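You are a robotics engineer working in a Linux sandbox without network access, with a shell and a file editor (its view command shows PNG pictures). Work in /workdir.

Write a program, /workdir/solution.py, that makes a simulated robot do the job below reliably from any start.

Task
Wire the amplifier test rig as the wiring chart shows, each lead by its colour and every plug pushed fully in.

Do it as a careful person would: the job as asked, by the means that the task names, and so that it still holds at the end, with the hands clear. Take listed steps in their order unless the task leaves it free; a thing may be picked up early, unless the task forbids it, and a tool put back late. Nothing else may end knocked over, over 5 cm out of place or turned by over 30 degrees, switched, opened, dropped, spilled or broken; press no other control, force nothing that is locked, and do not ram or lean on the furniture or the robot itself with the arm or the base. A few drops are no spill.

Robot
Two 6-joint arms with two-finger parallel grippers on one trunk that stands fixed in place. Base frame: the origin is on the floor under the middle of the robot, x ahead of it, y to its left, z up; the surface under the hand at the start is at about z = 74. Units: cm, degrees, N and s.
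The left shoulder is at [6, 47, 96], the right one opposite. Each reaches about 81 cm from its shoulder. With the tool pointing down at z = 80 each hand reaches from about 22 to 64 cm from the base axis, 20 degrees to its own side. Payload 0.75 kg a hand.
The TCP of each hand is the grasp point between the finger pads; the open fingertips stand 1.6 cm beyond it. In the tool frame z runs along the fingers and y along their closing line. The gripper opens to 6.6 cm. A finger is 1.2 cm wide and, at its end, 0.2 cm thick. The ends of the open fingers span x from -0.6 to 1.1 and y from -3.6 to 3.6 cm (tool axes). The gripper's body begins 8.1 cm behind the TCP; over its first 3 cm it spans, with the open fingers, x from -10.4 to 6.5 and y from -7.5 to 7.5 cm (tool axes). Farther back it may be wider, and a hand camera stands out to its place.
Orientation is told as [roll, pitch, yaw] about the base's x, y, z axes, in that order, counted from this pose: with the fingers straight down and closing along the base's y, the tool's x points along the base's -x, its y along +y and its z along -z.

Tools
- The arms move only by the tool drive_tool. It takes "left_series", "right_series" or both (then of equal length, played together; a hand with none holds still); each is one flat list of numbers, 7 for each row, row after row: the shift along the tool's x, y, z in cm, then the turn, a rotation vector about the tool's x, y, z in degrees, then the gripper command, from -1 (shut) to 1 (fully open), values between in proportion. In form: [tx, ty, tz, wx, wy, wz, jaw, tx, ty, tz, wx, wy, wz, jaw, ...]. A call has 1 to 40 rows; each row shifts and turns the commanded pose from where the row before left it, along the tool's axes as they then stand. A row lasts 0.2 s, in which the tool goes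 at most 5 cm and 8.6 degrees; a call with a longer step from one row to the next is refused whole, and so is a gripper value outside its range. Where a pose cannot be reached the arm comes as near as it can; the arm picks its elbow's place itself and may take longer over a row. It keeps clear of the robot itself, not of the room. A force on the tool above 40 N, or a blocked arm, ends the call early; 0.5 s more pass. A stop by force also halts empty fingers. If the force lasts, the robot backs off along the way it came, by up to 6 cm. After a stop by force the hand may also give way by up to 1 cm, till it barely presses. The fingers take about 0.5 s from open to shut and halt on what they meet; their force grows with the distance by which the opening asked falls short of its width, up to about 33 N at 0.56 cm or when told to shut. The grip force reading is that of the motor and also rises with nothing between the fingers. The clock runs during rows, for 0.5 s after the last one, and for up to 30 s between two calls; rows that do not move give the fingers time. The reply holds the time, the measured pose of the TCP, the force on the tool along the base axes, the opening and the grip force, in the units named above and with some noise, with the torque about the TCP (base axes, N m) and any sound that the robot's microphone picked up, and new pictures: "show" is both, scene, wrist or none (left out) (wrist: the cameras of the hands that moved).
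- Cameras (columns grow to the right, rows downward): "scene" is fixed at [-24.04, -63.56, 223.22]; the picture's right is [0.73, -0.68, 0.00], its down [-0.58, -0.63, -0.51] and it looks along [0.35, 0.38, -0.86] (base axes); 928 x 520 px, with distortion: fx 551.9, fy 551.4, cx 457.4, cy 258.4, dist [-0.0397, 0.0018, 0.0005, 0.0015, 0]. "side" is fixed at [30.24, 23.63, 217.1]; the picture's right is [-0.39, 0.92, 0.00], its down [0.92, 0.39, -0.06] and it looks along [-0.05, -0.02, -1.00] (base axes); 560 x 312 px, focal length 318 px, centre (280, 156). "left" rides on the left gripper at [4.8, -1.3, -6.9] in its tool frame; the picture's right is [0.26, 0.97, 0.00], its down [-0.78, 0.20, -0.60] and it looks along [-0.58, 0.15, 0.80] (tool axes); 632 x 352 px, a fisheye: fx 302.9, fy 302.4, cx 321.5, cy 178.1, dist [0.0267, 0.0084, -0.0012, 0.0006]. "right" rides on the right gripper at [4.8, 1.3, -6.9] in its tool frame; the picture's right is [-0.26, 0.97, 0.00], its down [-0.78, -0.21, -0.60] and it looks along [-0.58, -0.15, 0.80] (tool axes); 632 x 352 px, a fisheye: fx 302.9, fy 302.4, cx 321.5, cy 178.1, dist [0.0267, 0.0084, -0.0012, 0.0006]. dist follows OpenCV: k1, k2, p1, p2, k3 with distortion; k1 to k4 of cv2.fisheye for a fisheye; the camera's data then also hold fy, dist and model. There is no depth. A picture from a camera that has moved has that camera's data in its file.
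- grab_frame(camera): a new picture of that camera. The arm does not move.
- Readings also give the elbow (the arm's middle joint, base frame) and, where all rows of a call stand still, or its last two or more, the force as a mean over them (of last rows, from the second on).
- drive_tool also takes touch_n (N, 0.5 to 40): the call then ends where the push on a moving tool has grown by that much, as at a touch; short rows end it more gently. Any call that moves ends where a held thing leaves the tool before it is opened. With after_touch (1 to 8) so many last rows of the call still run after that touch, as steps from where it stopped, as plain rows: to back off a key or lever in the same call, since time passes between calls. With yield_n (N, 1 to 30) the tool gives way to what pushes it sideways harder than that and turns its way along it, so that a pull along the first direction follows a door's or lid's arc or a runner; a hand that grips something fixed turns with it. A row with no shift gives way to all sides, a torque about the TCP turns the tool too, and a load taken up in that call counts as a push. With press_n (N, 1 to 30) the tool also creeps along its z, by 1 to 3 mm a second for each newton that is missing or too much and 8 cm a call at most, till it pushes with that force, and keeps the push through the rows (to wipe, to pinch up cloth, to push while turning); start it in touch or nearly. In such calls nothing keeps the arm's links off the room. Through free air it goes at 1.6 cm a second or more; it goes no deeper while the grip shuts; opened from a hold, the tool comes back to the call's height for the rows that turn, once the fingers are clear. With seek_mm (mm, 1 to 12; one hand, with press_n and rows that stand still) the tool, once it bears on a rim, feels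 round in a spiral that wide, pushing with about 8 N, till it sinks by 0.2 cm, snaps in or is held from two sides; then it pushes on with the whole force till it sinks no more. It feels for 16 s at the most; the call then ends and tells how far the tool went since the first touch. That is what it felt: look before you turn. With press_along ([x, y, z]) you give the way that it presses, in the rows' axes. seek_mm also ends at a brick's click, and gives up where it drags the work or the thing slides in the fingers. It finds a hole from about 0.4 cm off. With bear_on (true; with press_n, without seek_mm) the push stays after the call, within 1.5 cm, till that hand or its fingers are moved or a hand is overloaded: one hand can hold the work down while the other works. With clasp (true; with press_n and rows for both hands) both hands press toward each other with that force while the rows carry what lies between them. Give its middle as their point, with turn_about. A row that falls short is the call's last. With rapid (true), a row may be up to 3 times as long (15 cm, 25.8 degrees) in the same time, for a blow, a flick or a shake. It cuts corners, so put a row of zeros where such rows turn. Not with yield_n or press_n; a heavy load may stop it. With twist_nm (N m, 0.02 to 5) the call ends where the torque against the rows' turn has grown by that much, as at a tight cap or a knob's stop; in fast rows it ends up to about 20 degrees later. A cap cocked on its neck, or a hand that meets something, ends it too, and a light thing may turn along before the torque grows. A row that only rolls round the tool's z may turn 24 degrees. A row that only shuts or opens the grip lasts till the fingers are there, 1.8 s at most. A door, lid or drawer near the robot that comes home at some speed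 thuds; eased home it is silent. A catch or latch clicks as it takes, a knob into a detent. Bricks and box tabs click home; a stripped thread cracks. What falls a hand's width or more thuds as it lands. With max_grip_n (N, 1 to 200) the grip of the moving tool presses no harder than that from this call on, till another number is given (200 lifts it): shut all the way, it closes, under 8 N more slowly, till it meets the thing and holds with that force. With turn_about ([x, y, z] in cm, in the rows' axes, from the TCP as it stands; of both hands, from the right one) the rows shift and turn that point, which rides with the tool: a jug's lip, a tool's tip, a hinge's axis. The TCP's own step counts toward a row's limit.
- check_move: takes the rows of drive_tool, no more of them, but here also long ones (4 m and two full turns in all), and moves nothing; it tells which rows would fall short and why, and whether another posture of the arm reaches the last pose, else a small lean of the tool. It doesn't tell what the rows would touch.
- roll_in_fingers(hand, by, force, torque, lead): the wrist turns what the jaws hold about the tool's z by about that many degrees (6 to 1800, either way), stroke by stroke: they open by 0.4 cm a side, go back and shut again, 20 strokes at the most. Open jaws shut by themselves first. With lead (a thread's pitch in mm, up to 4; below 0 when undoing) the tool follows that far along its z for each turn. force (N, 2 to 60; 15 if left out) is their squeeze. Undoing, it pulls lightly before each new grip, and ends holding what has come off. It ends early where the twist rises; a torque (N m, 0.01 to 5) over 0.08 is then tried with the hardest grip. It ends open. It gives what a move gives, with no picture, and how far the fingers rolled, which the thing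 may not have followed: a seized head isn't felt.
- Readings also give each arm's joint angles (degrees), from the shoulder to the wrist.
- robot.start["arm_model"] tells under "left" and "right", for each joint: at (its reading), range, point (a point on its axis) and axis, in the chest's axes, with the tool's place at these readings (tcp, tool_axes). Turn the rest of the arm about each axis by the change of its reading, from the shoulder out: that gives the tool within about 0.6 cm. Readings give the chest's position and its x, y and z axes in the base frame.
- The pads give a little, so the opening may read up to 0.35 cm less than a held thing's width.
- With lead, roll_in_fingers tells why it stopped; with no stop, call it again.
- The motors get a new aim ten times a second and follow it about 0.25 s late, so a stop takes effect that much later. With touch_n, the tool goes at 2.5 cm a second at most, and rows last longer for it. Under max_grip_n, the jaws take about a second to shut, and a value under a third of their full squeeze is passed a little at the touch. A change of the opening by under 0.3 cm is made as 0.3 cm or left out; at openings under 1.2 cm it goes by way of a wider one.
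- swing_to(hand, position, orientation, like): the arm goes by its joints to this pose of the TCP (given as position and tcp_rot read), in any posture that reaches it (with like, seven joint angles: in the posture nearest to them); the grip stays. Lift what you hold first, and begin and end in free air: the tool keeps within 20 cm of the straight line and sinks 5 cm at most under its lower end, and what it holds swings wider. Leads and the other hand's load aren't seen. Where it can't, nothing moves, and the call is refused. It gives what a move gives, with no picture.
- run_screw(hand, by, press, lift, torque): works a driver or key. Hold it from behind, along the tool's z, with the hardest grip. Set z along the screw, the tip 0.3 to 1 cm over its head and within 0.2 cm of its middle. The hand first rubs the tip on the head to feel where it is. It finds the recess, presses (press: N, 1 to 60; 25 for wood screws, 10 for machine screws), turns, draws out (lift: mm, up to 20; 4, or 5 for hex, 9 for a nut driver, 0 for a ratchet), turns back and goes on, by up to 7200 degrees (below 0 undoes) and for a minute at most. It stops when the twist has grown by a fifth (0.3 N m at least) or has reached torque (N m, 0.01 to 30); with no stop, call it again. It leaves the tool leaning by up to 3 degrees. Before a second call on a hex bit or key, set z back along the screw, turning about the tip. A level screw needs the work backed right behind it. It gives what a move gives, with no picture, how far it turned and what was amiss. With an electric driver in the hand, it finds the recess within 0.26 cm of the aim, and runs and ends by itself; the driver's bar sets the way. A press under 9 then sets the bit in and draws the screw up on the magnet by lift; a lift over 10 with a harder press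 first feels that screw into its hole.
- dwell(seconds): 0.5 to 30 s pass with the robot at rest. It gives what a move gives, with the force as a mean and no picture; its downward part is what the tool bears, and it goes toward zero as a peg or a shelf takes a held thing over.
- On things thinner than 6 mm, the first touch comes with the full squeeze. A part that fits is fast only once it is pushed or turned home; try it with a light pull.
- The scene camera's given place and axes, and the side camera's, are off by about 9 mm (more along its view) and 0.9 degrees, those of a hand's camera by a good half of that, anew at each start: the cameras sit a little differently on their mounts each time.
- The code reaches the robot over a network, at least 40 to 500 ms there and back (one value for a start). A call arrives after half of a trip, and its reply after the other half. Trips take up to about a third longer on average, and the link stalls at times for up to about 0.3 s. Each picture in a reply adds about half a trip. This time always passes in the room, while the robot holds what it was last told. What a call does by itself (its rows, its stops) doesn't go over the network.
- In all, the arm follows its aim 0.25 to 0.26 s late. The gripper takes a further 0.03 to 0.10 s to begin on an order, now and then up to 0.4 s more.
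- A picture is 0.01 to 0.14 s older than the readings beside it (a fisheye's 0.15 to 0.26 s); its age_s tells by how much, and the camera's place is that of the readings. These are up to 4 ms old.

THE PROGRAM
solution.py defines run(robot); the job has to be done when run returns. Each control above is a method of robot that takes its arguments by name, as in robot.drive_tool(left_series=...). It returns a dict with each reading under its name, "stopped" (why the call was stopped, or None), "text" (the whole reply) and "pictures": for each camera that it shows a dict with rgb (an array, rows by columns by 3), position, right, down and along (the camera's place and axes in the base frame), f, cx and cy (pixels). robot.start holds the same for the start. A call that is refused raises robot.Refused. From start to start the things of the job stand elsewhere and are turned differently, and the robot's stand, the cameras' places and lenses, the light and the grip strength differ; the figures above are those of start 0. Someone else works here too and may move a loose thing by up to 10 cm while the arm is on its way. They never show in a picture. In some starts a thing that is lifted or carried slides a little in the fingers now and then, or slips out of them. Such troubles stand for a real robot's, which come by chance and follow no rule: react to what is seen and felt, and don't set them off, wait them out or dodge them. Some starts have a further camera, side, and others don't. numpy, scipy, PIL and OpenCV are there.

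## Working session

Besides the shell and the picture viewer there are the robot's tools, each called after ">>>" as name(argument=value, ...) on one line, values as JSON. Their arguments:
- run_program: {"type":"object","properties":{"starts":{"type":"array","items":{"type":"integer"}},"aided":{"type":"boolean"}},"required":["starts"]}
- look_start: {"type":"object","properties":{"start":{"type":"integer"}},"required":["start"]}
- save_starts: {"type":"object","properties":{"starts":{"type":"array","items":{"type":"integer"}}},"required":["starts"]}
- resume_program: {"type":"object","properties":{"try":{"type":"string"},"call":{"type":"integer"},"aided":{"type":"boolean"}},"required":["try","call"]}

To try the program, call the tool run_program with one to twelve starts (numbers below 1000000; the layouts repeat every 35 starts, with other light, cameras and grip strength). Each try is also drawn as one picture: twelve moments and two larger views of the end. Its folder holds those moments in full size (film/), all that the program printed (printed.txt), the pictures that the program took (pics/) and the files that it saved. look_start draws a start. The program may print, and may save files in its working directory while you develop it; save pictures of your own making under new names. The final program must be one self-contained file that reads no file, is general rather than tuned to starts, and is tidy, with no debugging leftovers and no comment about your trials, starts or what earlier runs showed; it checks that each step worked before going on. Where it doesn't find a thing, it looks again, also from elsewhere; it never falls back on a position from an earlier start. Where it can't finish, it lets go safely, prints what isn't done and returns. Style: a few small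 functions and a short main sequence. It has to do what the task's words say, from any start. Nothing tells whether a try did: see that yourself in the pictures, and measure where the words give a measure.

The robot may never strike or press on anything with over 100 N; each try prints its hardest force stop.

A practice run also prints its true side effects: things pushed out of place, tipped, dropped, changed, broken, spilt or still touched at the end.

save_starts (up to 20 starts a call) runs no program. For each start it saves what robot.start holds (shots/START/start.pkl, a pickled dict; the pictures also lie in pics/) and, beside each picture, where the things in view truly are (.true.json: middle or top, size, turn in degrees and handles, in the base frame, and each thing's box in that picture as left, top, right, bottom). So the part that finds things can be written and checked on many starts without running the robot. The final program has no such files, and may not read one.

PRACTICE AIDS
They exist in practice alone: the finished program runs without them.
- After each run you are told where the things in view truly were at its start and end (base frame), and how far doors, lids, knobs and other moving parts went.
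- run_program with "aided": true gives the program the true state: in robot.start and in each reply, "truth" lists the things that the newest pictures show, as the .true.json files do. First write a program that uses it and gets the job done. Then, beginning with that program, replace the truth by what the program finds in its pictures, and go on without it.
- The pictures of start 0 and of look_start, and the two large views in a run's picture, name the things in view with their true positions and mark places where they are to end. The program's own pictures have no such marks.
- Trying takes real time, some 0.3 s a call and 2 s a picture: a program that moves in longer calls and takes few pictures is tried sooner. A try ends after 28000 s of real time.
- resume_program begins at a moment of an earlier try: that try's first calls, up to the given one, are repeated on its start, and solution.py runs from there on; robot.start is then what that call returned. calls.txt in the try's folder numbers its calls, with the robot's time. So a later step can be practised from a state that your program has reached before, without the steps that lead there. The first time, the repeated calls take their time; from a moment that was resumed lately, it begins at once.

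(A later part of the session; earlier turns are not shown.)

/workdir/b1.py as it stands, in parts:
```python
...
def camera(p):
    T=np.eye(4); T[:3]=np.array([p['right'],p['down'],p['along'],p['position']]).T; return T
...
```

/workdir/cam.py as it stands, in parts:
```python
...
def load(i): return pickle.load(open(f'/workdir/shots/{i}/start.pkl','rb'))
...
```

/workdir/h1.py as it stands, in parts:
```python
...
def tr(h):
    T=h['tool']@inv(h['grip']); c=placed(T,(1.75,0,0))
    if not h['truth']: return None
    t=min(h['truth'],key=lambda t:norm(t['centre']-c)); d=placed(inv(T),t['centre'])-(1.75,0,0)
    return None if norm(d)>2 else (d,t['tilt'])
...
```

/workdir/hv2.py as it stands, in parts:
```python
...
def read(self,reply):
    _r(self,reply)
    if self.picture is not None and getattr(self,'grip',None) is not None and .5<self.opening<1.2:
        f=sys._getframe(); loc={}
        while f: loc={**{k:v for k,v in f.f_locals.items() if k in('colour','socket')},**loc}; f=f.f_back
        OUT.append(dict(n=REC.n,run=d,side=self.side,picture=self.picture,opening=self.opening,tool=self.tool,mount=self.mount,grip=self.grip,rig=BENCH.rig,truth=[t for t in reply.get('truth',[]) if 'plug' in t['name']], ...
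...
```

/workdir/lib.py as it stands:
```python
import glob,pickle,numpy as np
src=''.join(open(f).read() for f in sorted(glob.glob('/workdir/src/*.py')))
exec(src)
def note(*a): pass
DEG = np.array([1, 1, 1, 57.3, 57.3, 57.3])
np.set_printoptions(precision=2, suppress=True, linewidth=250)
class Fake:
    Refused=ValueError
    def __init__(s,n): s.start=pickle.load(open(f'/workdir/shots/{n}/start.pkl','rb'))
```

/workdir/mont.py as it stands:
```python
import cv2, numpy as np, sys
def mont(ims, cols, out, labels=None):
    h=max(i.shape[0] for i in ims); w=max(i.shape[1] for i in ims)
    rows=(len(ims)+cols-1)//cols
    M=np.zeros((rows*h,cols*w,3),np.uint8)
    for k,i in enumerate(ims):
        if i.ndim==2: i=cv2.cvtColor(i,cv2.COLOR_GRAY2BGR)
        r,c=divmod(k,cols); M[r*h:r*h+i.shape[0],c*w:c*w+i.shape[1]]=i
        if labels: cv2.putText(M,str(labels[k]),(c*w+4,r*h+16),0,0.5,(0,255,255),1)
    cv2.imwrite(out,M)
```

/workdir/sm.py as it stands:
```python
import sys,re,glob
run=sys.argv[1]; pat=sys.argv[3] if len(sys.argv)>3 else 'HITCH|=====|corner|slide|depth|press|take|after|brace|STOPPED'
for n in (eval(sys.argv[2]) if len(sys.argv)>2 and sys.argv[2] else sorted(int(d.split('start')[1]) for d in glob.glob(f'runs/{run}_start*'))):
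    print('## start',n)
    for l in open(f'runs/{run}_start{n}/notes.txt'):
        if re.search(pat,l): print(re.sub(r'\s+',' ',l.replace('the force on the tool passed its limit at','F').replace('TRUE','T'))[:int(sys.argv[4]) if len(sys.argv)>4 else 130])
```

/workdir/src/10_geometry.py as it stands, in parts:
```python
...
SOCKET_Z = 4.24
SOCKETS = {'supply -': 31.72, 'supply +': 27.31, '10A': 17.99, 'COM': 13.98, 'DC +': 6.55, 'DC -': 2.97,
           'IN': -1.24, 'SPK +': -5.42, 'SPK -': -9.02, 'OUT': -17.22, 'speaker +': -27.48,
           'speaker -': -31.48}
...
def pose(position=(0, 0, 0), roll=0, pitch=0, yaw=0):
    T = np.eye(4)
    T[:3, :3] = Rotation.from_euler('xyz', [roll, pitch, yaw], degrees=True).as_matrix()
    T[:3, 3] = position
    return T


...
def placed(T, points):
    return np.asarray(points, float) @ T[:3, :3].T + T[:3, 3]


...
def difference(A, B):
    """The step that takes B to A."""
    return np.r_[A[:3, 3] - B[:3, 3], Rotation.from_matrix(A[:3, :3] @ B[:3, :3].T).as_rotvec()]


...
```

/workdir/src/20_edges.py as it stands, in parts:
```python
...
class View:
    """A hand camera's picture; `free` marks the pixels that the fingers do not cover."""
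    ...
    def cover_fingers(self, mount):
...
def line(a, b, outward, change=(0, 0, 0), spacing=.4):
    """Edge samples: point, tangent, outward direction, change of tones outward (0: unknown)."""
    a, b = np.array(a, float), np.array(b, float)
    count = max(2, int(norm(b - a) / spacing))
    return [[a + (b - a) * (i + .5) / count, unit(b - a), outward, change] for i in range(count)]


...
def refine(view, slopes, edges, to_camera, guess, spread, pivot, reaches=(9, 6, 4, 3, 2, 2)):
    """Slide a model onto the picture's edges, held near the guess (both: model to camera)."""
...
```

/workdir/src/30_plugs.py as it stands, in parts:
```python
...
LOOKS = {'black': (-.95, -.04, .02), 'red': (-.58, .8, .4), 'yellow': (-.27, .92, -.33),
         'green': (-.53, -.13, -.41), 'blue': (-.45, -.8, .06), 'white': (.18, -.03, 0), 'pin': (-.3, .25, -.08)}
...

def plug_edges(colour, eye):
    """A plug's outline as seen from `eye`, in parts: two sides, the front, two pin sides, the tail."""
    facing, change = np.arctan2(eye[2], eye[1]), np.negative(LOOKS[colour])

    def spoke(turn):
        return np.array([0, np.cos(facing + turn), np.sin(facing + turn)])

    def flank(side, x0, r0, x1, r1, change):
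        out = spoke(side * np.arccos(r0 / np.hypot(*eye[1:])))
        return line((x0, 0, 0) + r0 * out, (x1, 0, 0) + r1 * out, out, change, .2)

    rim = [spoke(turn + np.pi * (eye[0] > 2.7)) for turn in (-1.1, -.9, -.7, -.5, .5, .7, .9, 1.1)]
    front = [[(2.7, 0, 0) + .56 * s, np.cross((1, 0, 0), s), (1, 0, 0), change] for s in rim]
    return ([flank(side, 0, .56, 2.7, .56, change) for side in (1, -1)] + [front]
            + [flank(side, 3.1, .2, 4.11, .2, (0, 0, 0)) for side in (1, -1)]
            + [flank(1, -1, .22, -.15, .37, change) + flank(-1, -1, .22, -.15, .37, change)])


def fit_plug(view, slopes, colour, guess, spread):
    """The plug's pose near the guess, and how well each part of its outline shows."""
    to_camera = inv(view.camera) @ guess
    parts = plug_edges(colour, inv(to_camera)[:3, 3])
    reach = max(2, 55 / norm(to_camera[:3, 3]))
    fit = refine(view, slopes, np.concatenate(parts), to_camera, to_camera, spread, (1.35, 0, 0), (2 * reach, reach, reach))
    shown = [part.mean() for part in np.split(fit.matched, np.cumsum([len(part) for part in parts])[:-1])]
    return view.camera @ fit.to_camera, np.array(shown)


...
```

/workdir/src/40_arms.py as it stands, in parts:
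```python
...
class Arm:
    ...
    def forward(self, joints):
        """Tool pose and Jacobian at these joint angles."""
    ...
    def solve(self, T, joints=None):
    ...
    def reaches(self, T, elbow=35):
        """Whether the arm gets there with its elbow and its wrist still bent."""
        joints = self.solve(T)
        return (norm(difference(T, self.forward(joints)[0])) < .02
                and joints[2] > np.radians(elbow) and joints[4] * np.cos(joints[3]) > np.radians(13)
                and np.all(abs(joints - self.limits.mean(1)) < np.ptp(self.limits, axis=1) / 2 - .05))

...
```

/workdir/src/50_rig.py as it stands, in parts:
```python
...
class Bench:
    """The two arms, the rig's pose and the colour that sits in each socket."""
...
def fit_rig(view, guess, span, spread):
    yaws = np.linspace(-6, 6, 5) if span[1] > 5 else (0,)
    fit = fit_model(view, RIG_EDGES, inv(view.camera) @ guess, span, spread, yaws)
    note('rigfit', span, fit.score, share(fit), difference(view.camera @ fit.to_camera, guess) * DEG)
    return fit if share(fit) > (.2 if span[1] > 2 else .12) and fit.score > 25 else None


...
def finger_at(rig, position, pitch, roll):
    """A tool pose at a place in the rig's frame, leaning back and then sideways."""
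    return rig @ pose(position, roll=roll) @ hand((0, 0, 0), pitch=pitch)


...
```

```bash
cd /workdir && python sm.py 036 "[33]" 'HITCH|=====|slide|depth|press|after|brace|behind|STOPPED' 150 | head -150
```

```text
## start 33
9 t31 slide miss [12.33 11.67] 11.94 
18 t51 slide miss [0.36 0.24] 12.12 
24 t65 brace -14.20 [-0.25 0.13 0.44] [11. 2. 34.] 71.44 
25 t66 STOPPED stopped in row 2 (right hand): F 40 N (the readings are from after the stop); the commanded pose is now the me 
25 t66 HITCH the arm was stopped @ fetch>search>go>move>drive 
27 t68 ===== yellow COM [35.54 67.69 74.55] 68.46 T d[-2.7 1.07 0.05] yaw179 tilt90 
48 t112 depth COM 0 0 -3.51 False 123.16 [39.91 12.07] -0.20 
49 t114 press 23 False 0.07 F [-25. 5. -4.] [17. 6. 22.] 
50 t116 press 28 False 0.33 F [-24. 4. -4.] [16. 6. 22.] 
51 t117 press 32 True 0.90 F [-21. 4. -10.] [ 5. -2. 20.] 
55 t124 after COM [40.23 12.16 74. ] -0.72 T d[-0.61 0.25 0.06] yaw1 tilt89 
55 t124 slide miss [1.02 0.14] 12.16 
57 t128 brace -14.20 [-0.31 0.04 0.42] [23. 14. 23.] 71.44 
58 t129 ===== yellow DC + [31.64 41.55 74.55] 44.14 T d[-0.26 0.58 0.05] yaw1 tilt90 
78 t161 depth DC + 0 0 -3.40 False 111.69 [40.14 12.2 ] -0.98 
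79 t163 press 23 False 0.12 F [-22. 5. -5.] [17. 9. 19.] 
80 t164 press 28 False 0.23 F [-27. 5. -7.] [18. 8. 18.] 
81 t165 press 32 False 0.28 F [-28. 4. -2.] [18. 10. 19.] 
82 t166 press 35 False 0.36 F [-36. 8. -6.] [18. 8. 19.] 
83 t168 press 37 False 0.41 F [-34. 5. -6.] [19. 9. 19.] 
89 t179 behind 1.00 [-4.96 0.07 0. ] 
90 t180 press 23 False 0.03 F [-22. 4. 0.] [16. 7. 19.] 
91 t182 press 28 False 0.18 F [-23. 2. -4.] [15. 6. 20.] 
92 t183 press 32 False 0.31 F [-30. 5. -2.] [16. 8. 20.] 
93 t184 press 35 False 0.50 F [-29. 3. -1.] [16. 7. 20.] 
94 t185 press 37 True 0.88 F [-27. 2. -8.] [17. 7. 20.] 
98 t193 after DC + [40.27 12.14 74. ] -0.92 T d[-0.48 0.19 0.16] yaw1 tilt89 
98 t193 slide miss [1.19 0.06] 12.14 
101 t199 brace -14.20 [-0.31 -0.03 0.44] [20. 10. 21.] 71.86 
102 t200 ===== red supply + [33.81 80.95 74.55] -88.72 T d[-0.23 -1.15 0.05] yaw1 tilt90 
122 t235 depth supply + 0 0 -3.80 False 136.12 [40.38 12.11] -1.29 
123 t236 press 23 False 0.08 F [-23. 3. -0.] [23. 13. 20.] 
124 t238 press 28 True 0.80 F [-16. 3. -6.] [21. 9. 20.] 
128 t244 after supply + [40.45 12.03 74. ] -0.97 T d[-0.62 0.23 0.16] yaw1 tilt90 
128 t244 slide miss [1.4 0.21] 12.03 
130 t248 brace -14.20 [-0.49 -0.01 0.49] [18. 8. 20.] 72.29 
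131 t249 ===== red 10A [32.03 56.19 74.55] 48.98 T d[-0.44 0.79 0.05] yaw0 tilt90 
151 t282 depth 10A 0 0 -3.45 False 122.35 [40.39 12.1 ] -1.20 
152 t283 press 23 False 0.11 F [-23. 3. -2.] [17. 7. 18.] 
153 t285 press 28 False 0.23 F [-27. 4. -3.] [17. 8. 18.] 
154 t286 press 32 False 0.98 F [-24. 5. -14.] [18. 6. 18.] 
155 t288 press 35 False 1.78 F [-24. 6. -16.] [19. 7. 19.] 
161 t299 behind 1.04 [-4.64 -0.1 0.19] 
162 t301 press 23 False 0.12 F [-19. 2. 1.] [18. 8. 20.] 
163 t302 press 28 False 0.43 F [-24. 7. -5.] [18. 8. 20.] 
164 t303 press 32 False 0.94 F [-24. 5. -14.] [21. 7. 20.] 
165 t304 press 35 False 1.61 F [-23. 5. -15.] [19. 7. 20.] 
171 t315 behind 0.59 [-4.94 0.01 -0.09] 
172 t317 press 23 False 0.07 F [-21. 3. -6.] [22. 9. 19.] 
173 t318 press 28 False 0.11 F [-26. 5. -6.] [20. 9. 21.] 
174 t320 press 32 False 0.64 F [-20. 3. -17.] [17. 8. 23.] 
175 t321 press 35 False 1.31 F [-23. 4. -16.] [20. 9. 20.] 
181 t332 behind 0.59 [-4.9 0.05 -0.04] 
182 t334 press 23 False 0.14 F [-13. 1. -4.] [13. 3. 20.] 
183 t335 press 28 False 0.24 F [-22. 5. -5.] [14. 2. 19.] 
184 t336 press 32 False 0.76 F [-20. 5. -16.] [17. 5. 18.] 
185 t338 press 35 False 1.37 F [-24. 5. -16.] [18. 6. 18.] 
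189 t346 after 10A [44.04 12.39 74. ] -8.27 T d[-0.78 0.26 0.06] yaw0 tilt89 
189 t346 slide miss [ 9.43 -0.64] 12.39 
200 t367 slide miss [ 0.28 -1.72] 12.88 
206 t383 brace -14.20 [-0.25 0.05 0.4 ] [11. 2. 29.] 74.46 
207 t384 ===== black supply - [47.71 78.88 74.55] -108.53 T d[ 0.07 -1.08 0.05] yaw-0 tilt90 
227 t420 depth supply - 0 0 -3.40 False 139.57 [39.01 12.81] -1.77 
228 t422 press 23 True 0.30 F [-18. 3. -5.] [13. -1. 30.] 
232 t428 after supply - [39. 12.77 74. ] -1.53 T d[-0.65 0.18 0.06] yaw1 tilt90 
232 t428 slide miss [ 0.29 -1.58] 12.77 
234 t432 brace -14.20 [-0.37 0.04 0.34] [18. 6. 31.] 74.49 
235 t433 ===== black DC - [37.32 61.91 74.55] 30.07 T d[-0.7 0.66 0.05] yaw-0 tilt90 
255 t466 depth DC - 0 0 -3.45 False 103.74 [38.83 12.87] -1.80 
256 t467 press 23 False 0.15 F [-19. -0. -4.] [17. 3. 27.] 
257 t469 press 28 False 0.29 F [-24. 0. -5.] [16. 3. 27.] 
258 t470 press 32 True 0.48 F [-31. 4. -5.] [16. 3. 26.] 
262 t477 after DC - [38.81 12.84 74. ] -1.78 T d[-0.41 0.14 0.06] yaw-0 tilt89 
262 t477 slide miss [ 0.26 -1.92] 12.84 
269 t494 brace -8.45 [-0.01 0.58 -0.97] [ 4. 6. 24.] 79.84 
270 t495 ===== green OUT [ 28.16 -47.82 74.55] 89.29 T d[ 0.07 -0.21 0.05] yaw1 tilt90 
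291 t531 depth OUT 0 0 -3.46 False 84.07 [38.02 12.59] -1.45 
292 t533 press 23 False 0.14 F [-16. 4. -4.] [20. -6. 23.] 
293 t534 press 28 False 0.29 F [-18. 6. -4.] [19. -8. 23.] 
294 t536 press 32 True 0.61 F [-20. 8. -5.] [20. -8. 22.] 
298 t543 after OUT [37.98 12.64 74. ] -1.47 T d[-0.35 0.24 0.06] yaw1 tilt90 
298 t543 slide miss [-0.77 -2.56] 12.64 
305 t556 STOPPED stopped in row 6 (right hand): F 40 N (the readings are from after the stop); the commanded pose is now the me 
305 t556 HITCH the arm was stopped @ connect>slide_rig>shove>move>drive 
309 t561 slide miss [-1.44 -1.79] 13.18 
315 t573 brace 14.53 [-0.06 0.14 0.36] [ 8. 0. 33.] 109.92 
316 t574 ===== green IN [ 27.59 -20.93 74.55] -52.48 T d[-0.13 0.02 0.05] yaw0 tilt90 
328 t593 STOPPED stopped in row 10 (left hand): F 40 N (the readings are from after the stop); the commanded pose is now the me 
328 t593 HITCH the arm was stopped @ plug_in>carry>go>move>drive 
339 t618 slide miss [-1.32 -1.82] 13.16 
345 t628 STOPPED stopped in row 10 (left hand): F 40 N (the readings are from after the stop); the commanded pose is now the me 
345 t628 HITCH the arm was stopped @ connect>brace>bear>drive 
349 t634 slide miss [-1.13 -1.8 ] 13.14 
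355 t645 brace 11.71 [ 0.06 0.24 -0.16] [ 9. 0. 28.] 107.46 
356 t646 ===== green IN [ 28.82 -22.33 74.55] 12.52 T d[-0.11 0.07 0.05] yaw-1 tilt90 
377 t680 depth IN 0 0 -3.39 False 72.96 [38.15 13.28] -0.36 
378 t683 press 23 False 0.11 F [-22. -2. -3.] [15. -3. 25.] 
379 t684 press 28 False 0.13 F [-24. -1. -3.] [15. -3. 25.] 
380 t686 press 32 False 0.26 F [-21. 5. -4.] [15. -4. 25.] 
381 t687 press 35 False 0.29 F [-31. -7. -5.] [15. -3. 26.] 
382 t688 press 37 False 0.32 F [-33. -9. -3.] [15. -3. 26.] 
388 t702 behind 0.63 [-4.85 0.05 0.04] 
392 t709 after IN [38.09 13.15 74. ] -0.25 T d[-0.58 0.19 0.06] yaw-1 tilt90 
392 t709 slide miss [-1.41 -1.71] 13.15 
400 t728 brace -15.82 [-0.12 0.65 -1.13] [ 3. 7. 21.] 64.08 
401 t729 ===== blue speaker + [ 34.6 -54.66 74.55] 113.78 T d[ 0.15 -0.3 0.05] yaw0 tilt90 
421 t765 depth speaker + 0 0 -3.34 False 106.70 [37.57 13.12] 0.40 
422 t767 press 23 False 0.19 F [-20. -1. -1.] [ 23. -13. 23.] 
423 t768 press 28 True 0.51 F [-24. -5. -6.] [ 22. -13. 24.] 
427 t776 after speaker + [37.51 13.12 74. ] 0.40 T d[-0.3 0.16 0.06] yaw2 tilt90 
427 t776 slide miss [-2.39 -1.89] 13.12 
437 t794 slide miss [0.23 0.47] 14.03 
443 t807 brace 2.73 [ 0.09 0.28 -0.29] [12. -1. 24.] 98.05 
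444 t808 ===== blue SPK + [ 39.92 -41.18 74.55] -41.00 T d[0.04 0.34 0.05] yaw1 tilt90 
464 t843 depth SPK + 0 0 -3.32 False 71.39 [39.89 13.99] 0.32 
465 t845 press 23 False 0.14 F [-17. 4. -3.] [17. -3. 21.] 
466 t847 press 28 False 0.18 F [-26. -4. -4.] [16. -3. 23.] 
467 t848 press 32 False 0.23 F [-21. 7. -4.] [16. -3. 22.] 
468 t850 press 35 False 0.25 F [-35. -12. -6.] [16. -2. 24.] 
469 t851 press 37 False 0.26 F [-28. 4. -4.] [17. -4. 22.] 
475 t864 behind 0.59 [-4.82 0.01 0.22] 
479 t872 after SPK + [39.81 14.01 74. ] 0.48 T d[-0.46 0.22 0.06] yaw1 tilt90 
479 t872 slide miss [-0.12 0.46] 14.01 
487 t889 brace -10.69 [-0.14 0.23 -0.55] [ 5. 2. 24.] 75.37 
491 t896 ===== white speaker - [ 30.39 -15.94 74.55] -95.97 T d[-5.22 7.79 3.75] yaw97 tilt90 
512 t931 depth speaker - 0 0 -3.43 False 107.01 [39.21 13.95] 1.33 
513 t933 press 23 False 0.12 F [-25. -8. -5.] [20. -7. 23.] 
514 t934 press 28 False 0.20 F [-26. -2. -4.] [20. -6. 23.] 
515 t935 press 32 False 0.25 F [-31. -6. -4.] [20. -6. 24.] 
516 t936 press 35 False 0.27 F [-33. -6. -4.] [20. -7. 24.] 
517 t938 press 37 False 0.32 F [-38. -8. -7.] [20. -8. 24.] 
523 t949 behind 0.63 [-5.06 -0.11 -0.04] 
524 t950 press 23 False 0.02 F [-19. 2. 0.] [16. -5. 23.] 
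525 t952 press 28 False 0.03 F [-24. -0. -0.] [15. -4. 23.] 
526 t953 press 32 False 0.05 F [-30. -3. 1.] [16. -4. 23.] 
527 t954 press 35 False 0.10 F [-32. -2. 0.] [16. -5. 23.] 
528 t955 press 37 False 0.12 F [-38. -7. -0.] [17. -4. 23.] 
534 t966 behind 1.04 [-4.73 -0.01 -0.03] 
535 t968 press 23 False 0.04 F [-19. 1. -2.] [14. -3. 24.] 
536 t969 press 28 False 0.18 F [-22. -4. -1.] [14. -3. 25.] 
537 t971 press 32 False 0.35 F [-24. -2. -6.] [14. -3. 25.] 
538 t972 press 35 True 0.57 F [-30. -3. -6.] [15. -3. 24.] 
542 t980 after speaker - [39.07 13.96 74. ] 1.45 T d[-0.25 4.34 0.06] yaw-0 tilt90 
542 t980 slide miss [-1.46 0.3 ] 13.96 
549 t994 brace 0.49 [-0.05 0.18 -0.45] [ 5. -0. 22.] 97.85 
550 t996 ===== white SPK - [ 32.17 -15.7 74.55] -84.82 T d[-4.02 5.96 3.75] yaw86 tilt90 
551 t1000 STOPPED stopped in row 16 (left hand): F 40 N (the readings are from after the stop); the commanded pose is now the me 
551 t1000 HITCH the arm was stopped @ fetch>look_closely>go>move>drive 
553 t1005 ===== white SPK - [ 32.06 -15.81 74.55] -82.26 T d[-3.85 6.18 3.75] yaw83 tilt90 
```

```bash
cd /workdir && python sm.py 036 "[7]" 'HITCH|=====|slide|depth|after|brace|behind' 120 | head -70; python sm.py 036 "[13]" 'HITCH|=====|slide|depth|after|brace|behind' 120 | head -50
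```

```text
## start 7
9 t31 slide miss [7.64 7.61] -7.96 
18 t48 slide miss [0.12 0.29] -7.97 
24 t62 brace 5.96 [ 0.08 -0.35 -0.58] [16. 4. 25.] 75.73 
25 t63 ===== yellow COM [22.91 61.82 74.55] -64.45 T d[-0.22 0.37 0.05] yaw0 tilt90 
49 t94 STOPPED stopped in row 4 (right hand): F 40 N (the readings are from after the stop); the commanded pose is now t
49 t94 HITCH the arm was stopped @ connect>plug_in>set_in>bear>drive 
61 t114 slide miss [-0.88 -0.21] -8.14 
67 t126 brace 5.96 [ 0.32 -0.72 -0.81] [12. 0. 23.] 77.87 
68 t127 ===== yellow COM [29.11 25.33 74.55] -77.54 T d[-0.28 0.48 0.35] yaw-7 tilt73 
89 t159 depth COM 0 0 -4.16 False 87.48 [36.83 -8.2 ] 1.01 
97 t171 depth COM 0 0.35 -3.87 False 87.68 [36.88 -8.21] 1.14 
108 t188 behind 0.00 [-4.6 -0.24 0.13] 
108 t188 HITCH the plug fell out @ connect>plug_in>grip_behind 
113 t196 slide miss [-2.92 -1.4 ] -8.76 
122 t212 slide miss [ 0.23 -0.45] -8.75 
128 t224 brace 5.96 [ 0.3 -0.82 -0.93] [16. 3. 23.] 78.76 
137 t243 HITCH no loose yellow plug was found @ connect>fetch 
139 t248 slide miss [-1.48 -1.37] -9.16 
145 t260 brace 5.96 [ 0.37 -0.8 -0.95] [12. -1. 22.] 82.47 
154 t279 HITCH no loose yellow plug was found @ connect>fetch 
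156 t284 slide miss [-2.99 -2.5 ] -9.62 
162 t294 STOPPED stopped in row 7 (right hand): F 40 N (the readings are from after the stop); the commanded pose is now
162 t294 HITCH the arm was stopped @ connect>slide_rig>shove>move>drive 
166 t299 slide miss [-0.41 -1.36] -9.57 
172 t312 brace 5.96 [ 0.67 -0.72 -0.38] [ 9. -3. 23.] 82.32 
181 t331 HITCH no loose yellow plug was found @ connect>fetch 
183 t336 slide miss [-1.53 -2.87] -10.02 
189 t347 STOPPED stopped in row 6 (right hand): F 40 N (the readings are from after the stop); the commanded pose is now
189 t347 HITCH the arm was stopped @ connect>slide_rig>shove>move>drive 
193 t351 slide miss [-0.37 -2.01] -10.02 
199 t360 STOPPED stopped in row 6 (right hand): F 47 N (the readings are from after the stop); the commanded pose is now
199 t360 HITCH the arm was stopped @ connect>slide_rig>shove>move>drive 
203 t365 slide miss [-0.43 -1.29] -10.10 
204 t367 HITCH a place is out of reach @ connect>brace>first_lean 
205 t369 slide miss [-0.37 -1.36] -10.10 
206 t371 HITCH a place is out of reach @ connect>brace>first_lean 
207 t373 slide miss [-0.4 -1.46] -10.08 
208 t374 HITCH a place is out of reach @ connect>brace>first_lean 
209 t376 slide miss [-0.4 -1.39] -10.04 
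210 t378 HITCH a place is out of reach @ connect>brace>first_lean 
211 t380 slide miss [-0.41 -1.45] -10.07 
212 t382 HITCH a place is out of reach @ connect>brace>first_lean 
213 t384 slide miss [-0.38 -1.45] -10.06 
219 t398 brace 12.71 [-0.17 -0.55 -1.01] [ 8. -2. 26.] 64.24 
220 t399 ===== red supply + [28.31 45.64 74.55] -90.42 T d[-0.31 0.3 0.05] yaw0 tilt90 
241 t431 depth supply + 0 0 -4.26 False 113.87 [36.74 -9.95] -0.68 
249 t442 depth supply + 0 0.35 -4.32 False 113.92 [ 36.82 -10.01] -0.56 
257 t454 depth supply + 0 -0.35 -3.72 False 113.53 [ 36.7 -10. ] -0.66 
268 t469 behind 1.02 [-4.88 -0.14 0.13] 
279 t485 behind 0.68 [-4.97 -0.1 -0.1 ] 
284 t493 after supply + [ 37.09 -10.16 74. ] -0.27 T d[0.57 0.25 0.06] yaw-1 tilt90 
284 t493 slide miss [-0.74 -1.07] -10.16 
292 t508 brace 8.20 [-0.32 -0.11 -0.82] [ 9. 0. 20.] 78.81 
293 t510 ===== red 10A [21.95 42.77 74.55] 118.05 T d[ 0.21 -0.42 0.05] yaw-0 tilt90 
320 t544 depth 10A 0 0 -3.26 False 93.13 [ 36.03 -10.4 ] -0.13 
325 t552 after 10A [ 36.09 -10.49 74. ] 0.14 T d[0.66 0.2 0.06] yaw-1 tilt90 
325 t552 slide miss [-2. -1.83] -10.49 
333 t568 brace 13.65 [-0.2 -0.45 -1.03] [ 9. -1. 23.] 65.51 
334 t569 ===== black supply - [38.94 55.67 74.55] -124.43 T d[-0.31 -0.03 0.05] yaw-1 tilt90 
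353 t601 STOPPED stopped in row 2 (right hand): F 40 N (the readings are from after the stop); the commanded pose is now
353 t601 HITCH the arm was stopped @ connect>plug_in>set_in>bear>drive 
365 t621 slide miss [-2.76 -2.69] -10.91 
371 t632 STOPPED stopped in row 5 (right hand): F 40 N (the readings are from after the stop); the commanded pose is now
371 t632 HITCH the arm was stopped @ connect>slide_rig>shove>move>drive 
## start 13
9 t32 slide miss [11.89 12.11] -2.83 
18 t53 slide miss [-0.51 -0.22] -3.18 
24 t66 STOPPED stopped in row 8 (right hand): F 40 N (the readings are from after the stop); the commanded pose is now t
24 t66 HITCH the arm was stopped @ connect>brace>bear>drive 
28 t72 slide miss [-0.9 -0.54] -3.51 
34 t85 STOPPED stopped in row 10 (right hand): F 40 N (the readings are from after the stop); the commanded pose is now 
34 t85 HITCH the arm was stopped @ connect>brace>bear>drive 
38 t92 slide miss [-0.92 -0.56] -3.45 
43 t102 STOPPED stopped in row 7 (right hand): F 40 N (the readings are from after the stop); the commanded pose is now 
43 t102 HITCH the arm was stopped @ connect>brace>go>move>drive 
47 t109 slide miss [-0.95 -0.67] -3.50 
53 t121 STOPPED stopped in row 5 (right hand): F 40 N (the readings are from after the stop); the commanded pose is now 
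53 t121 HITCH the arm was stopped @ connect>brace>bear>drive 
57 t128 slide miss [-1.09 -0.76] -3.62 
63 t140 STOPPED stopped in row 3 (right hand): F 40 N (the readings are from after the stop); the commanded pose is now 
63 t140 HITCH the arm was stopped @ connect>brace>bear>drive 
67 t146 slide miss [-1.06 -0.79] -3.59 
73 t160 brace -2.98 [ 0.27 -0.42 -0.09] [ 6. -2. 25.] 86.74 
77 t167 ===== yellow DC + [27.57 58.65 74.55] -67.91 T d[0.07 0.37 0.05] yaw-0 tilt90 
98 t205 depth DC + 0 0 -3.29 False 80.07 [37.8 -3.43] 0.02 
102 t213 STOPPED stopped in row 10 (right hand): F 40 N (the readings are from after the stop); the commanded pose is no
102 t213 HITCH the arm was stopped @ connect>plug_in>let_go>bear>drive 
105 t218 after DC + [37.86 -3.56 74. ] 0.24 T d[0.37 0.11 0.16] yaw-0 tilt90 
105 t218 slide miss [-1.27 -0.98] -3.56 
114 t234 STOPPED stopped in row 4 (right hand): F 40 N (the readings are from after the stop); the commanded pose is now
114 t234 HITCH the arm was stopped @ connect>brace>bear>drive 
118 t241 slide miss [-1.18 -1. ] -3.61 
124 t252 STOPPED stopped in row 3 (right hand): F 40 N (the readings are from after the stop); the commanded pose is now
124 t252 HITCH the arm was stopped @ connect>brace>bear>drive 
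128 t259 slide miss [-1.2 -0.98] -3.68 
134 t271 STOPPED stopped in row 9 (right hand): F 40 N (the readings are from after the stop); the commanded pose is now
134 t271 HITCH the arm was stopped @ connect>brace>bear>drive 
138 t278 slide miss [-1.4 -1.22] -3.79 
144 t293 brace 5.96 [ 0.49 -0.79 -0.73] [ 9. -4. 23.] 66.60 
145 t294 ===== red supply + [40.02 51.59 74.55] -101.52 T d[-0.24 0.09 0.05] yaw-1 tilt90 
165 t332 depth supply + 0 0 -3.24 False 124.07 [37.27 -3.75] 0.35 
172 t343 after supply + [37.39 -3.82 74. ] 0.47 T d[0.23 0.01 0.06] yaw-0 tilt89 
172 t343 slide miss [-1.88 -1.31] -3.82 
179 t359 brace 5.96 [-0.24 -0.32 -0.78] [ 1. -8. 25.] 67.26 
180 t361 ===== red 10A [33.11 43.37 74.55] 50.67 T d[ 0.39 -0.04 0.05] yaw179 tilt90 
200 t395 depth 10A 0 0 -3.62 False 108.31 [36.16 -4.18] 0.37 
211 t414 behind 0.62 [-4.97 -0.18 0.12] 
216 t424 after 10A [36.28 -4.26 74. ] 0.61 T d[ 0.31 -0.02 0.06] yaw-180 tilt90 
216 t424 slide miss [-3.08 -2.33] -4.26 
223 t438 STOPPED stopped in row 5 (right hand): F 40 N (the readings are from after the stop); the commanded pose is now
223 t438 HITCH the arm was stopped @ connect>slide_rig>shove>move>drive 
227 t443 slide miss [-1.73 -1.94] -4.87 
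233 t459 brace 8.20 [ 0.1 -0.08 0.1 ] [11. 2. 27.] 64.52 
234 t460 ===== black supply - [48.23 60.57 74.55] -92.96 T d[-0.09 0.35 0.05] yaw4 tilt90 
```

```bash
cd /workdir && cat hv2.py; cat h1.py | head -30; sed -n 1,200p h2.py | grep -n "def judge" -A10; ls held | wc -l; grep -A5 -E " before " runs/036_start0/notes.txt | sed 's/  */ /g' | cut -c1-150 | head -24
```

```text
"""hv2.py RUN_DIR...: replay each run's own solution.py and save every picture taken with a plug in the hand -> held/*.pkl"""
import sys,os,pickle
os.makedirs('/tmp/rp',exist_ok=True); os.makedirs('/workdir/held',exist_ok=True)
d=sys.argv[1].rstrip('/').split('/')[-1]
exec(open(f'/workdir/runs/{d}/solution.py').read())
REPLAY=('/workdir/runs/'+d,10**6); OUT=[]
_B=Bench.__init__
def _init(self,robot):
    global BENCH; BENCH=self; _B(self,robot)
Bench.__init__=_init
_r=Arm.read
def read(self,reply):
    _r(self,reply)
    if self.picture is not None and getattr(self,'grip',None) is not None and .5<self.opening<1.2:
        f=sys._getframe(); loc={}
        while f: loc={**{k:v for k,v in f.f_locals.items() if k in('colour','socket')},**loc}; f=f.f_back
        OUT.append(dict(n=REC.n,run=d,side=self.side,picture=self.picture,opening=self.opening,tool=self.tool,mount=self.mount,grip=self.grip,rig=BENCH.rig,truth=[t for t in reply.get('truth',[]) if 'plug' in t['name']],**loc))
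Arm.read=read
run(None,'/tmp/rp')
pickle.dump(OUT,open(f'/workdir/held/{d}.pkl','wb')); print(d,len(OUT))
exec(open('lib.py').read())
from mont import *
H=[h for f in sorted(glob.glob('held/*.pkl')) for h in pickle.load(open(f,'rb'))]
def tr(h):
    T=h['tool']@inv(h['grip']); c=placed(T,(1.75,0,0))
    if not h['truth']: return None
    t=min(h['truth'],key=lambda t:norm(t['centre']-c)); d=placed(inv(T),t['centre'])-(1.75,0,0)
    return None if norm(d)>2 else (d,t['tilt'])
def crop(h,k=3):
    v=View(h['picture'],h['opening']); uv=v.pixels(placed(inv(h['mount'])@inv(h['grip']),[(1.5,0,0)]))[0].astype(int)
    a=h['picture']['rgb']; u0,v0=uv[0]-45,max(uv[1]-85,0)
    return cv2.resize(np.clip((a[v0:v0+160,u0:u0+90]/255.)**.7*255,0,255).astype(np.uint8)[...,::-1],None,fx=k,fy=k,interpolation=cv2.INTER_CUBIC),(u0,v0)
if __name__=='__main__':
    print(len(H)); 
    from collections import Counter; print(Counter((h['colour'],h['side']) for h in H))
    S=[]
    for c in LOOKS:
        L=[h for h in H if h['colour']==c]; S+=L[::max(1,len(L)//4)][:4]
    mont([crop(h,2)[0][::-1,::-1].copy() for h in S],8,'v/a.png',[f"{h['run'][1:3]}.{h['run'][9:]}:{h['n']} {tr(h) and tr(h)[1]}" for h in S])
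24:def judge(h, fit):
25-    T = h['tool'] @ h['mount'] @ fit.to_camera
26-    if not tr(h): return None
27-    c = placed(T, (1.75, 0, 0)); t = min(h['truth'], key=lambda t: norm(t['centre'] - c))
28-    return np.r_[placed(inv(T), t['centre']) - (1.75, 0, 0), t['tilt'] - 90 - np.degrees(np.arcsin(T[2, 0]))]
29-if __name__ == '__main__':
30-    ims, lab = [], []
31-    for h in H:
32-        if h['opening'] < .85: continue
33-        fit, edges, view, shown = fit_held(h)
34-        D = h['grip'] @ h['mount'] @ fit.to_camera
21
42 t97 before [-4.86 -0.13 0.13] TRUE d[0.36 0.06 0.09] yaw-0 tilt98
43 t98 move l [ 36.4 21.2 79.2 -0.1 -15.5 -0.5] err [-0.25 0. -0.21 0.2 0.05 -0.11] w 1.02 F [-14. 9. 1.] lag [ 0.6 0.1 1.1 -0.5 0.1 0.6] v 0.40 P
44 t100 move l [ 36.8 21.2 79.1 0.1 -14.9 -0.4] err [-0.59 0.01 -0.28 0.32 0.66 0.03] w 1.02 F [-23. 12. 6.] lag [1. 0.2 1.4 0.5 0.6 0.2] v 0.40 P
45 t101 bear r [-10 0 -23] [51.07 -0.57 79.92] F [21. 10. 25.]
46 t102 bear l [17. -0. 0.] [36.84 21.18 79.12] F [-13. -1. 1.]
46 t102 rigfit (1.5, 1.5, 0) 124.22 0.27 [ 0.07 0.01 -0.05 -0.02 -0.05 0.07]
--
50 t109 before [-4.91 -0.18 0.27] TRUE d[0.36 0.08 0.14] yaw-1 tilt94
51 t111 move l [ 36.3 21. 79.7 -0.4 -15. 0.2] err [-0.42 -0.15 -0.08 -0.2 0.55 0.34] w 1.02 F [-17. 9. 5.] lag [0.8 0.1 1. 0.2 0.3 0.4] v 0.40 P
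52 t112 move l [ 36.4 20.9 79.5 -0. -14.3 -0. ] err [-0.98 -0.24 -0.19 0.21 1.24 0.26] w 1.02 F [-27. 10. 8.] lag [1.6 0.1 1.4 1. 1. 0.3] v 0.40 P
53 t114 bear r [-10 0 -23] [51.09 -0.59 79.92] F [17. 5. 23.]
54 t115 bear l [17. -0. 0.] [36.43 20.93 79.5 ] F [-20. 6. 0.]
54 t115 rigfit (1.5, 1.5, 0) 124.89 0.26 [ 0.02 -0.02 -0.06 -0.02 -0.1 -0.03]
--
58 t122 before [-4.95 -0.08 -0.32] TRUE d[0.27 0.11 0.16] yaw0 tilt97
59 t124 move l [ 36.4 21.1 79. -0.5 -15.1 -0.1] err [-0.4 -0.11 -0.01 -0.22 0.51 0.14] w 1.02 F [-20. 12. 8.] lag [ 0.7 -0.2 1.2 0.7 0.5 -0.2] v 0.40 
60 t125 move l [ 36.8 21.1 78.7 -0.1 -15. 0.1] err [-0.59 -0.02 -0.28 0.07 0.6 0.42] w 1.02 F [-24. 13. 8.] lag [1.2 0.2 1.6 0.4 0.5 0.8] v 0.40 P
61 t126 bear r [-10 0 -23] [51.07 -0.6 79.92] F [15. 5. 24.]
62 t128 bear l [17. -0. 0.] [36.86 21.14 78.72] F [-18. 5. 1.]
62 t128 rigfit (1.5, 1.5, 0) 111.16 0.25 [-0.01 0.03 -0.1 0.03 -0.04 0.15]
--
66 t135 before [-4.95 0.34 0.02] TRUE d[0.23 0.06 0.13] yaw-0 tilt102
67 t136 move l [ 36.4 21.5 79.3 -0.2 -15.2 0.1] err [-0.26 -0.02 -0.04 -0.08 0.34 0.25] w 1.02 F [-17. 10. 7.] lag [ 0.6 -0.1 1. 0.3 0.5 0.2] v 0.40 P
68 t138 move l [ 36.6 21.5 79. 0.2 -14.6 -0.3] err [-0.77 -0.02 -0.34 0.33 0.95 -0.03] w 1.02 F [-23. 10. 6.] lag [1.3 0.2 1.5 0.8 0.7 0.1] v 0.40 P
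```

```bash
cd /workdir && cat lib.py | head -20; cat > k1.py <<'E'
exec(open('lib.py').read())
class R: start=pickle.load(open('shots/7/start.pkl','rb'))
b=Bench(R); arm=b.arms[1]; b.rig=pose((37.1,-10.1,74),yaw=.9)
for y in (5,2,-2,-5,-8,-11,-15,-20):
    T=finger_at(b.rig,(9.84+1.65,y,6.2),-17,-33*arm.sign); q=arm.solve(T)
    print(y,arm.reaches(T,62),np.degrees(q).round(0),norm(difference(T,arm.forward(q)[0])).round(3))
print(np.degrees(arm.limits))
E
python k1.py
```

```text
import glob,pickle,numpy as np
src=''.join(open(f).read() for f in sorted(glob.glob('/workdir/src/*.py')))
exec(src)
def note(*a): pass
DEG = np.array([1, 1, 1, 57.3, 57.3, 57.3])
np.set_printoptions(precision=2, suppress=True, linewidth=250)
class Fake:
    Refused=ValueError
    def __init__(s,n): s.start=pickle.load(open(f'/workdir/shots/{n}/start.pkl','rb'))
5 True [41. 42. 85. 35. 22. 16.] 0.0
2 True [38. 39. 91. 42. 21.  6.] 0.0
-2 True [34. 36. 97. 51. 21. -7.] 0.0
-5 False [ 30.  34. 101.  57.  22. -15.] 0.0
-8 False [ 27.  32. 105.  61.  23. -23.] 0.0
-11 False [ 23.  31. 108.  64.  25. -29.] 0.0
-15 False [ 17.  29. 111.  66.  27. -36.] 0.0
-20 False [ 10.  28. 114.  66.  31. -43.] 0.0
[[-175.  175.]
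 [-104.   70.]
 [   2.  178.]
 [-175.  175.]
 [-105.  126.]
 [-175.  175.]]
```

```bash
cd /workdir && python - <<'E'
import re
p='src/30_plugs.py'; s=open(p).read()
a=s.index('def plug_edges('); b=s.index('def fit_plug(')
s=s[:a]+'''def spoke(eye, turn):
    """The direction square to a plug's axis that is `turn` away from the eye."""
    angle = np.arctan2(eye[2], eye[1]) + turn
    return np.array([0, np.cos(angle), np.sin(angle)])


def flanks(eye, x0, r0, x1, r1, change=(0, 0, 0), spacing=.2):
    """The two sides of a plug's part, which has the radius r0 at x0 and r1 at x1."""
    outs = [spoke(eye, side * np.arccos(r0 / np.hypot(*eye[1:]))) for side in (1, -1)]
    return [line((x0, 0, 0) + r0 * out, (x1, 0, 0) + r1 * out, out, change, spacing) for out in outs]


def rim(eye, x, radius, turns, change=(0, 0, 0)):
    spokes = [spoke(eye, turn) for turn in turns]
    return [[(x, 0, 0) + radius * s, np.cross((1, 0, 0), s), (1, 0, 0), change] for s in spokes]


def plug_edges(eye, change):
    """A lying plug's outline as seen from `eye`, in parts: two sides, the front, two pin sides, the tail."""
    turns = np.array([-1.1, -.9, -.7, -.5, .5, .7, .9, 1.1]) + np.pi * (eye[0] > 2.7)
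    return [*flanks(eye, 0, .56, 2.7, .56, change), rim(eye, 2.7, .56, turns, change),
            *flanks(eye, 3.1, .2, 4.11, .2), sum(flanks(eye, -1, .22, -.15, .37, change), [])]


def held_edges(eye):
    """The outline of a plug between the fingers."""
    arc = np.linspace(-1, 1, 15)
    return np.concatenate([
        rim(eye, 2.68, .55, arc), rim(eye, 0, .55, arc), rim(eye, -.82, .26, arc[::2]), rim(eye, 4.28, .1, arc[::3]),
        *flanks(eye, .1, .57, 2.6, .57, spacing=.3), *flanks(eye, -.77, .26, -.1, .37, spacing=.12),
        *flanks(eye, 3.6, .2, 4.2, .2, spacing=.15)])


def seen_grip(arm):
    """The tool's pose in the held plug's frame by the newest picture: the plug may have slid or tilted."""
    view, guess = View(arm.picture, arm.opening), inv(arm.grip @ arm.mount)
    slopes, edges = view.slopes(1), held_edges(inv(guess)[:3, 3])
    starts = [guess @ pose((1.3 + x, 0, z), pitch=pitch) @ pose((-1.3, 0, 0))
              for x, z, pitch in product(np.linspace(-.5, .5, 5), (0, .35), range(-20, 21, 10))]
    fits = (refine(view, slopes, edges, T, guess, (.4, .1, .3, .1, 12, 2), (1.3, 0, 0), (4, 3, 2)) for T in starts)
    return inv(arm.mount @ max(fits, key=lambda fit: fit.score).to_camera)


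'''+s[b:]
s=s.replace("plug_edges(colour, inv(to_camera)[:3, 3])","plug_edges(inv(to_camera)[:3, 3], np.negative(LOOKS[colour]))")
open(p,'w').write(s)
E
cat > h6.py <<'E'
exec(open('h1.py').read().rsplit("\nif __name__", 1)[0])
import types,time
for h in H:
    if h['opening']<.85 or 'socket' not in h: continue
    T=h['tool']@inv(h['grip']); X=placed(inv(h['rig']),T[:3,3])[0]
    if X<-6: continue
    arm=types.SimpleNamespace(**h); v=View(h['picture'],h['opening']); v.camera=h['tool']@h['mount']; v.cover_fingers(h['mount'])
    f=fit_rig(v,h['rig'],(1.5,1.5,0),(1.5,1.5,.2,.25,.25,1.5))
    if not f: continue
    rig=v.camera@f.to_camera; t0=time.time(); g=seen_grip(arm); S=inv(rig)@h['tool']@inv(g); K=inv(rig)@T
    o=(0,SOCKETS[h['socket']],SOCKET_Z)
    print(h['run'][1:3],h['run'][9:],h['n'],h['colour'][:3],'kin',placed(K,(2.7,0,0))-o,'seen',placed(S,(2.7,0,0))-o,f'{np.degrees(np.arcsin(S[2,0])):.0f}','true',tr(h) and tr(h)[1]-90)
print(time.time()-t0)
E
python h6.py | sed 's/  */ /g'
```

```text
32 0 98 gre kin [-0.65 0.08 -0.11] seen [-0.69 0.05 -0.07] 0 true 1
32 0 132 gre kin [-1.5 -0.04 0.13] seen [-1.51 -0.13 0.22] -3 true -1
32 0 137 gre kin [-1.59 -0.02 0.76] seen [-1.57 -0.08 0.81] -4 true -2
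32 0 142 gre kin [-1.54 0.24 -0.48] seen [-1.52 0.15 -0.37] -1 true 1
32 0 147 gre kin [-0.83 0.09 -0.15] seen [-0.84 -0.04 0.04] 3 true 3
32 33 65 gre kin [-0.75 0.04 -0. ] seen [-0.81 0.03 0.08] -2 true 0
32 33 100 gre kin [-1.47 -0.31 -0.71] seen [-1.48 -0.37 -0.6 ] -1 true -2
32 7 91 yel kin [-0.69 -0. 0.11] seen [-0.75 0.02 0.12] -2 true -2
34 0 46 bla kin [-0.73 0. -0.02] seen [-0.49 -0.03 0.56] 14 true 1
34 0 78 bla kin [-0.78 -0.05 -0.01] seen [-0.64 -0. 0.25] 5 true 0
34 13 46 whi kin [-0.59 0.03 -0.01] seen [-0.61 -0. 0.05] -1 true None
34 33 48 bla kin [-0.92 -0.04 -0. ] seen [-0.7 -0.02 0.07] -1 true 0
34 7 46 whi kin [-0.74 0.03 -0.01] seen [-0.59 0.03 0.06] -0 true None
36 0 46 yel kin [-1.31 -0. -0.28] seen [-1.29 0.06 -0.08] 7 true 8
36 0 54 yel kin [-1.76 -0.23 0.1 ] seen [-1.75 -0.17 0.27] 5 true 5
36 0 62 yel kin [-1.27 -0.04 -0.65] seen [-1.34 0.04 -0.29] 14 true 15
36 0 70 yel kin [-1.51 0.35 -0.43] seen [-1.66 0.43 0.07] 18 true 19
36 0 78 yel kin [-1.36 -0.4 -0.19] seen [-1.57 -0.31 0.41] 23 true 25
36 0 116 yel kin [-0.79 -0. -0.09] seen [-0.77 0.04 0.13] 4 true 2
36 0 149 yel kin [-0.85 -0. -0.08] seen [-0.81 0.06 0.04] 2 true 2
36 0 155 yel kin [-0.23 -0.03 0.09] seen [-0.22 -0.02 0.42] 8 true -1
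36 0 187 red kin [-0.52 -0.03 0.05] seen [-0.55 0.01 0.12] 1 true 0
36 0 215 red kin [-0.78 -0.06 0.09] seen [-0.69 -0.01 0.15] -3 true -1
36 0 222 red kin [-0.51 -0.04 0.18] seen [-0.33 -0.04 0.45] 5 true -2
36 0 233 red kin [-1.74 0.05 0.33] seen [-1.02 -0.01 0.37] -7 true -2
36 0 291 bla kin [-0.7 -0.02 -0.04] seen [-0.79 0.01 0.07] 1 true 1
36 0 298 bla kin [-0.4 -0.01 0.27] seen [-0.3 -0.02 0.36] 4 true -2
36 0 309 bla kin [-1.66 0.06 0.6 ] seen [-1.09 0.03 0.93] 2 true -2
36 13 98 yel kin [-0.59 0.01 0. ] seen [-0.68 0.06 0.04] -1 true 0
36 13 165 red kin [-0.54 -0.04 -0.02] seen [-0.66 0.01 0.05] 2 true 0
36 13 200 red kin [-0.92 -0.05 -0.06] seen [-0.96 0.01 0.01] 1 true 1
36 13 207 red kin [-0.2 -0.03 0.08] seen [-0.29 0.01 0.07] -2 true -1
36 33 48 yel kin [-0.81 0.04 -0.05] seen [-0.65 0.06 0.05] 1 true 1
36 33 78 yel kin [-0.7 -0.03 0.01] seen [-0.76 -0.02 0.11] -1 true 0
36 33 85 yel kin [-0.33 -0.05 0.07] seen [-0.37 -0.04 0.11] -2 true -1
36 33 122 red kin [-1.1 -0.06 -0.17] seen [-0.99 -0.04 -0.02] 3 true 4
36 33 151 red kin [-0.75 -0.06 0.04] seen [-0.66 -0.04 0.07] -2 true 0
36 33 157 red kin [-0.5 -0. 0.3] seen [-0.4 -0.03 0.5 ] 5 true -2
36 33 167 red kin [-1.72 -0.02 0.65] seen [-1.27 -0.02 0.67] -5 true -2
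36 33 227 bla kin [-0.7 -0.05 -0.03] seen [-0.31 -0.06 0.44] 10 true 1
36 33 255 bla kin [-0.75 -0.01 0.09] seen [-0.63 0.02 0.02] -2 true 0
36 33 291 gre kin [-0.76 0.03 -0. ] seen [-0.84 0.02 0.12] 1 true 0
36 33 377 gre kin [-0.69 -0.12 0. ] seen [-0.66 -0.18 0.06] 1 true 0
36 33 384 gre kin [-0.23 -0.16 0.09] seen [-0.02 -0.27 0.23] 3 true -1
36 33 421 blu kin [-0.64 -0.01 -0.14] seen [-0.8 -0.02 0.05] 3 true 2
36 33 464 blu kin [-0.62 -0.04 0. ] seen [-0.54 -0.08 0.05] -1 true 0
36 33 471 blu kin [-0.22 -0.1 0.06] seen [-0.07 -0.18 0.19] 1 true -1
36 33 512 whi kin [-0.73 -0.01 -0.01] seen [-0.87 -0.02 0.11] -1 true None
36 33 519 whi kin [-0.4 0.01 0.08] seen [-0.57 -0.01 0.09] -4 true None
36 7 89 yel kin [-1.46 -0.25 -0.15] seen [-1.46 -0.19 -0.15] -15 true -17
36 7 97 yel kin [-1.17 0.02 0.39] seen [-1.19 0.06 0.38] -15 true -17
36 7 104 yel kin [-0.99 0. 0.39] seen [-0.94 0.04 0.31] -17 true -19
36 7 241 red kin [-1.56 -0.15 -0.27] seen [-1.63 -0.13 -0.17] 2 true 3
36 7 249 red kin [-1.62 0.01 0.11] seen [-1.71 0.02 0.32] 6 true 6
36 7 257 red kin [-1.02 -0.05 -0.34] seen [-1.1 -0.05 -0.14] 7 true 7
36 7 264 red kin [-0.63 -0.03 -0.16] seen [-0.78 -0.02 -0.05] 3 true 3
36 7 275 red kin [-1.4 -0.02 0.32] seen [-0.91 -0.06 0.42] -5 true -2
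36 7 320 red kin [-0.56 -0.04 0.09] seen [-0.61 -0.04 0.07] -1 true 0
0.08714962005615234
```

```bash
cd /workdir && cat harvest.py; ls -la views | head -20; cat w2.py | head -40
```

```text
"""harvest.py RUNDIR...: replay each run with its own program and keep the inputs of find_plugs"""
import sys,os,pickle,re
for d in sys.argv[1:]:
    out='views/'+os.path.basename(d)+'.pkl'
    if os.path.exists(out): continue
    g={'__name__':'x'}; exec(open(d+'/solution.py').read(),g); got=[]; fp=g['find_plugs']
    def spy(view,colours,middle,reach):
        r=fp(view,colours,middle,reach)
        got.append(dict(pic=view.lens,w=view.opening,camera=view.camera,free=view.free.astype('uint8'),colours=list(colours),middle=middle,reach=reach,call=g['REC'].n,truth=g['REC'].last.get('truth',[]),found=[tuple(p) for p in r]))
        return r
    g['find_plugs']=spy; g['REPLAY']=(d,10**6); os.makedirs('/tmp/h',exist_ok=True); g['run'](None,'/tmp/h')
    os.makedirs('views',exist_ok=True); pickle.dump(got,open(out,'wb')); print(d,len(got))
total 36660
drwxr-xr-x  2 agent agent     4096 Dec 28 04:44 .
drwxr-xr-x 13 agent agent     4096 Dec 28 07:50 ..
-rw-r--r--  1 agent agent 16082282 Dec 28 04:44 034_start13.pkl
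-rw-r--r--  1 agent agent 21443156 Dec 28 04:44 034_start7.pkl
exec(open('lib.py').read()); from mont import mont
new=find_plugs; g=dict(globals()); exec(open('/tmp/old30.py').read(),g); old=g['find_plugs']
def mk(d):
    v=View(d['pic'],d['w']); v.camera=d['camera']; v.free=d['free'].astype(np.float32); return v
jobs=[]
for (s,side,k),d in pickle.load(open('c1.pkl','rb')).items():
    if side=='right' and k in (1,7,8,9,10,11):
        v=View(d['pic'],d['w']); v.cover_fingers(d['mount']); v.camera=d['camera']; jobs.append((f'{s}.{k}',v,(32,-58),24))
for n in (7,13):
    for d in pickle.load(open(f'views/034_start{n}.pkl','rb')): jobs.append((f"{n}:{d['call']}",mk(d),d['middle'],d['reach']))
ims=[];lab=[];no=nn=0
for name,v,mid,r in jobs:
    a,b=old(v,['white'],mid,r),new(v,['white'],mid,r); no+=len(a); nn+=len(b)
    for tag,x,y in (('lost',a,b),('new',b,a)):
        for p in x:
            if not any(norm(p.pose[:2,3]-q.pose[:2,3])<.6 for q in y):
                P=grid(np.arange(-40,40)/16,np.arange(-45,115)/20,[0])[:,:,0][...,[1,0,2]]
                ims.append(sample(v.lens['rgb'],v.pixels(placed(inv(v.camera)@p.pose,P)))[...,::-1].copy()); lab.append(f'{tag} {name} {p.score:.1f}')
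print(no,nn); mont(ims,7,'v/a.png',lab)
```

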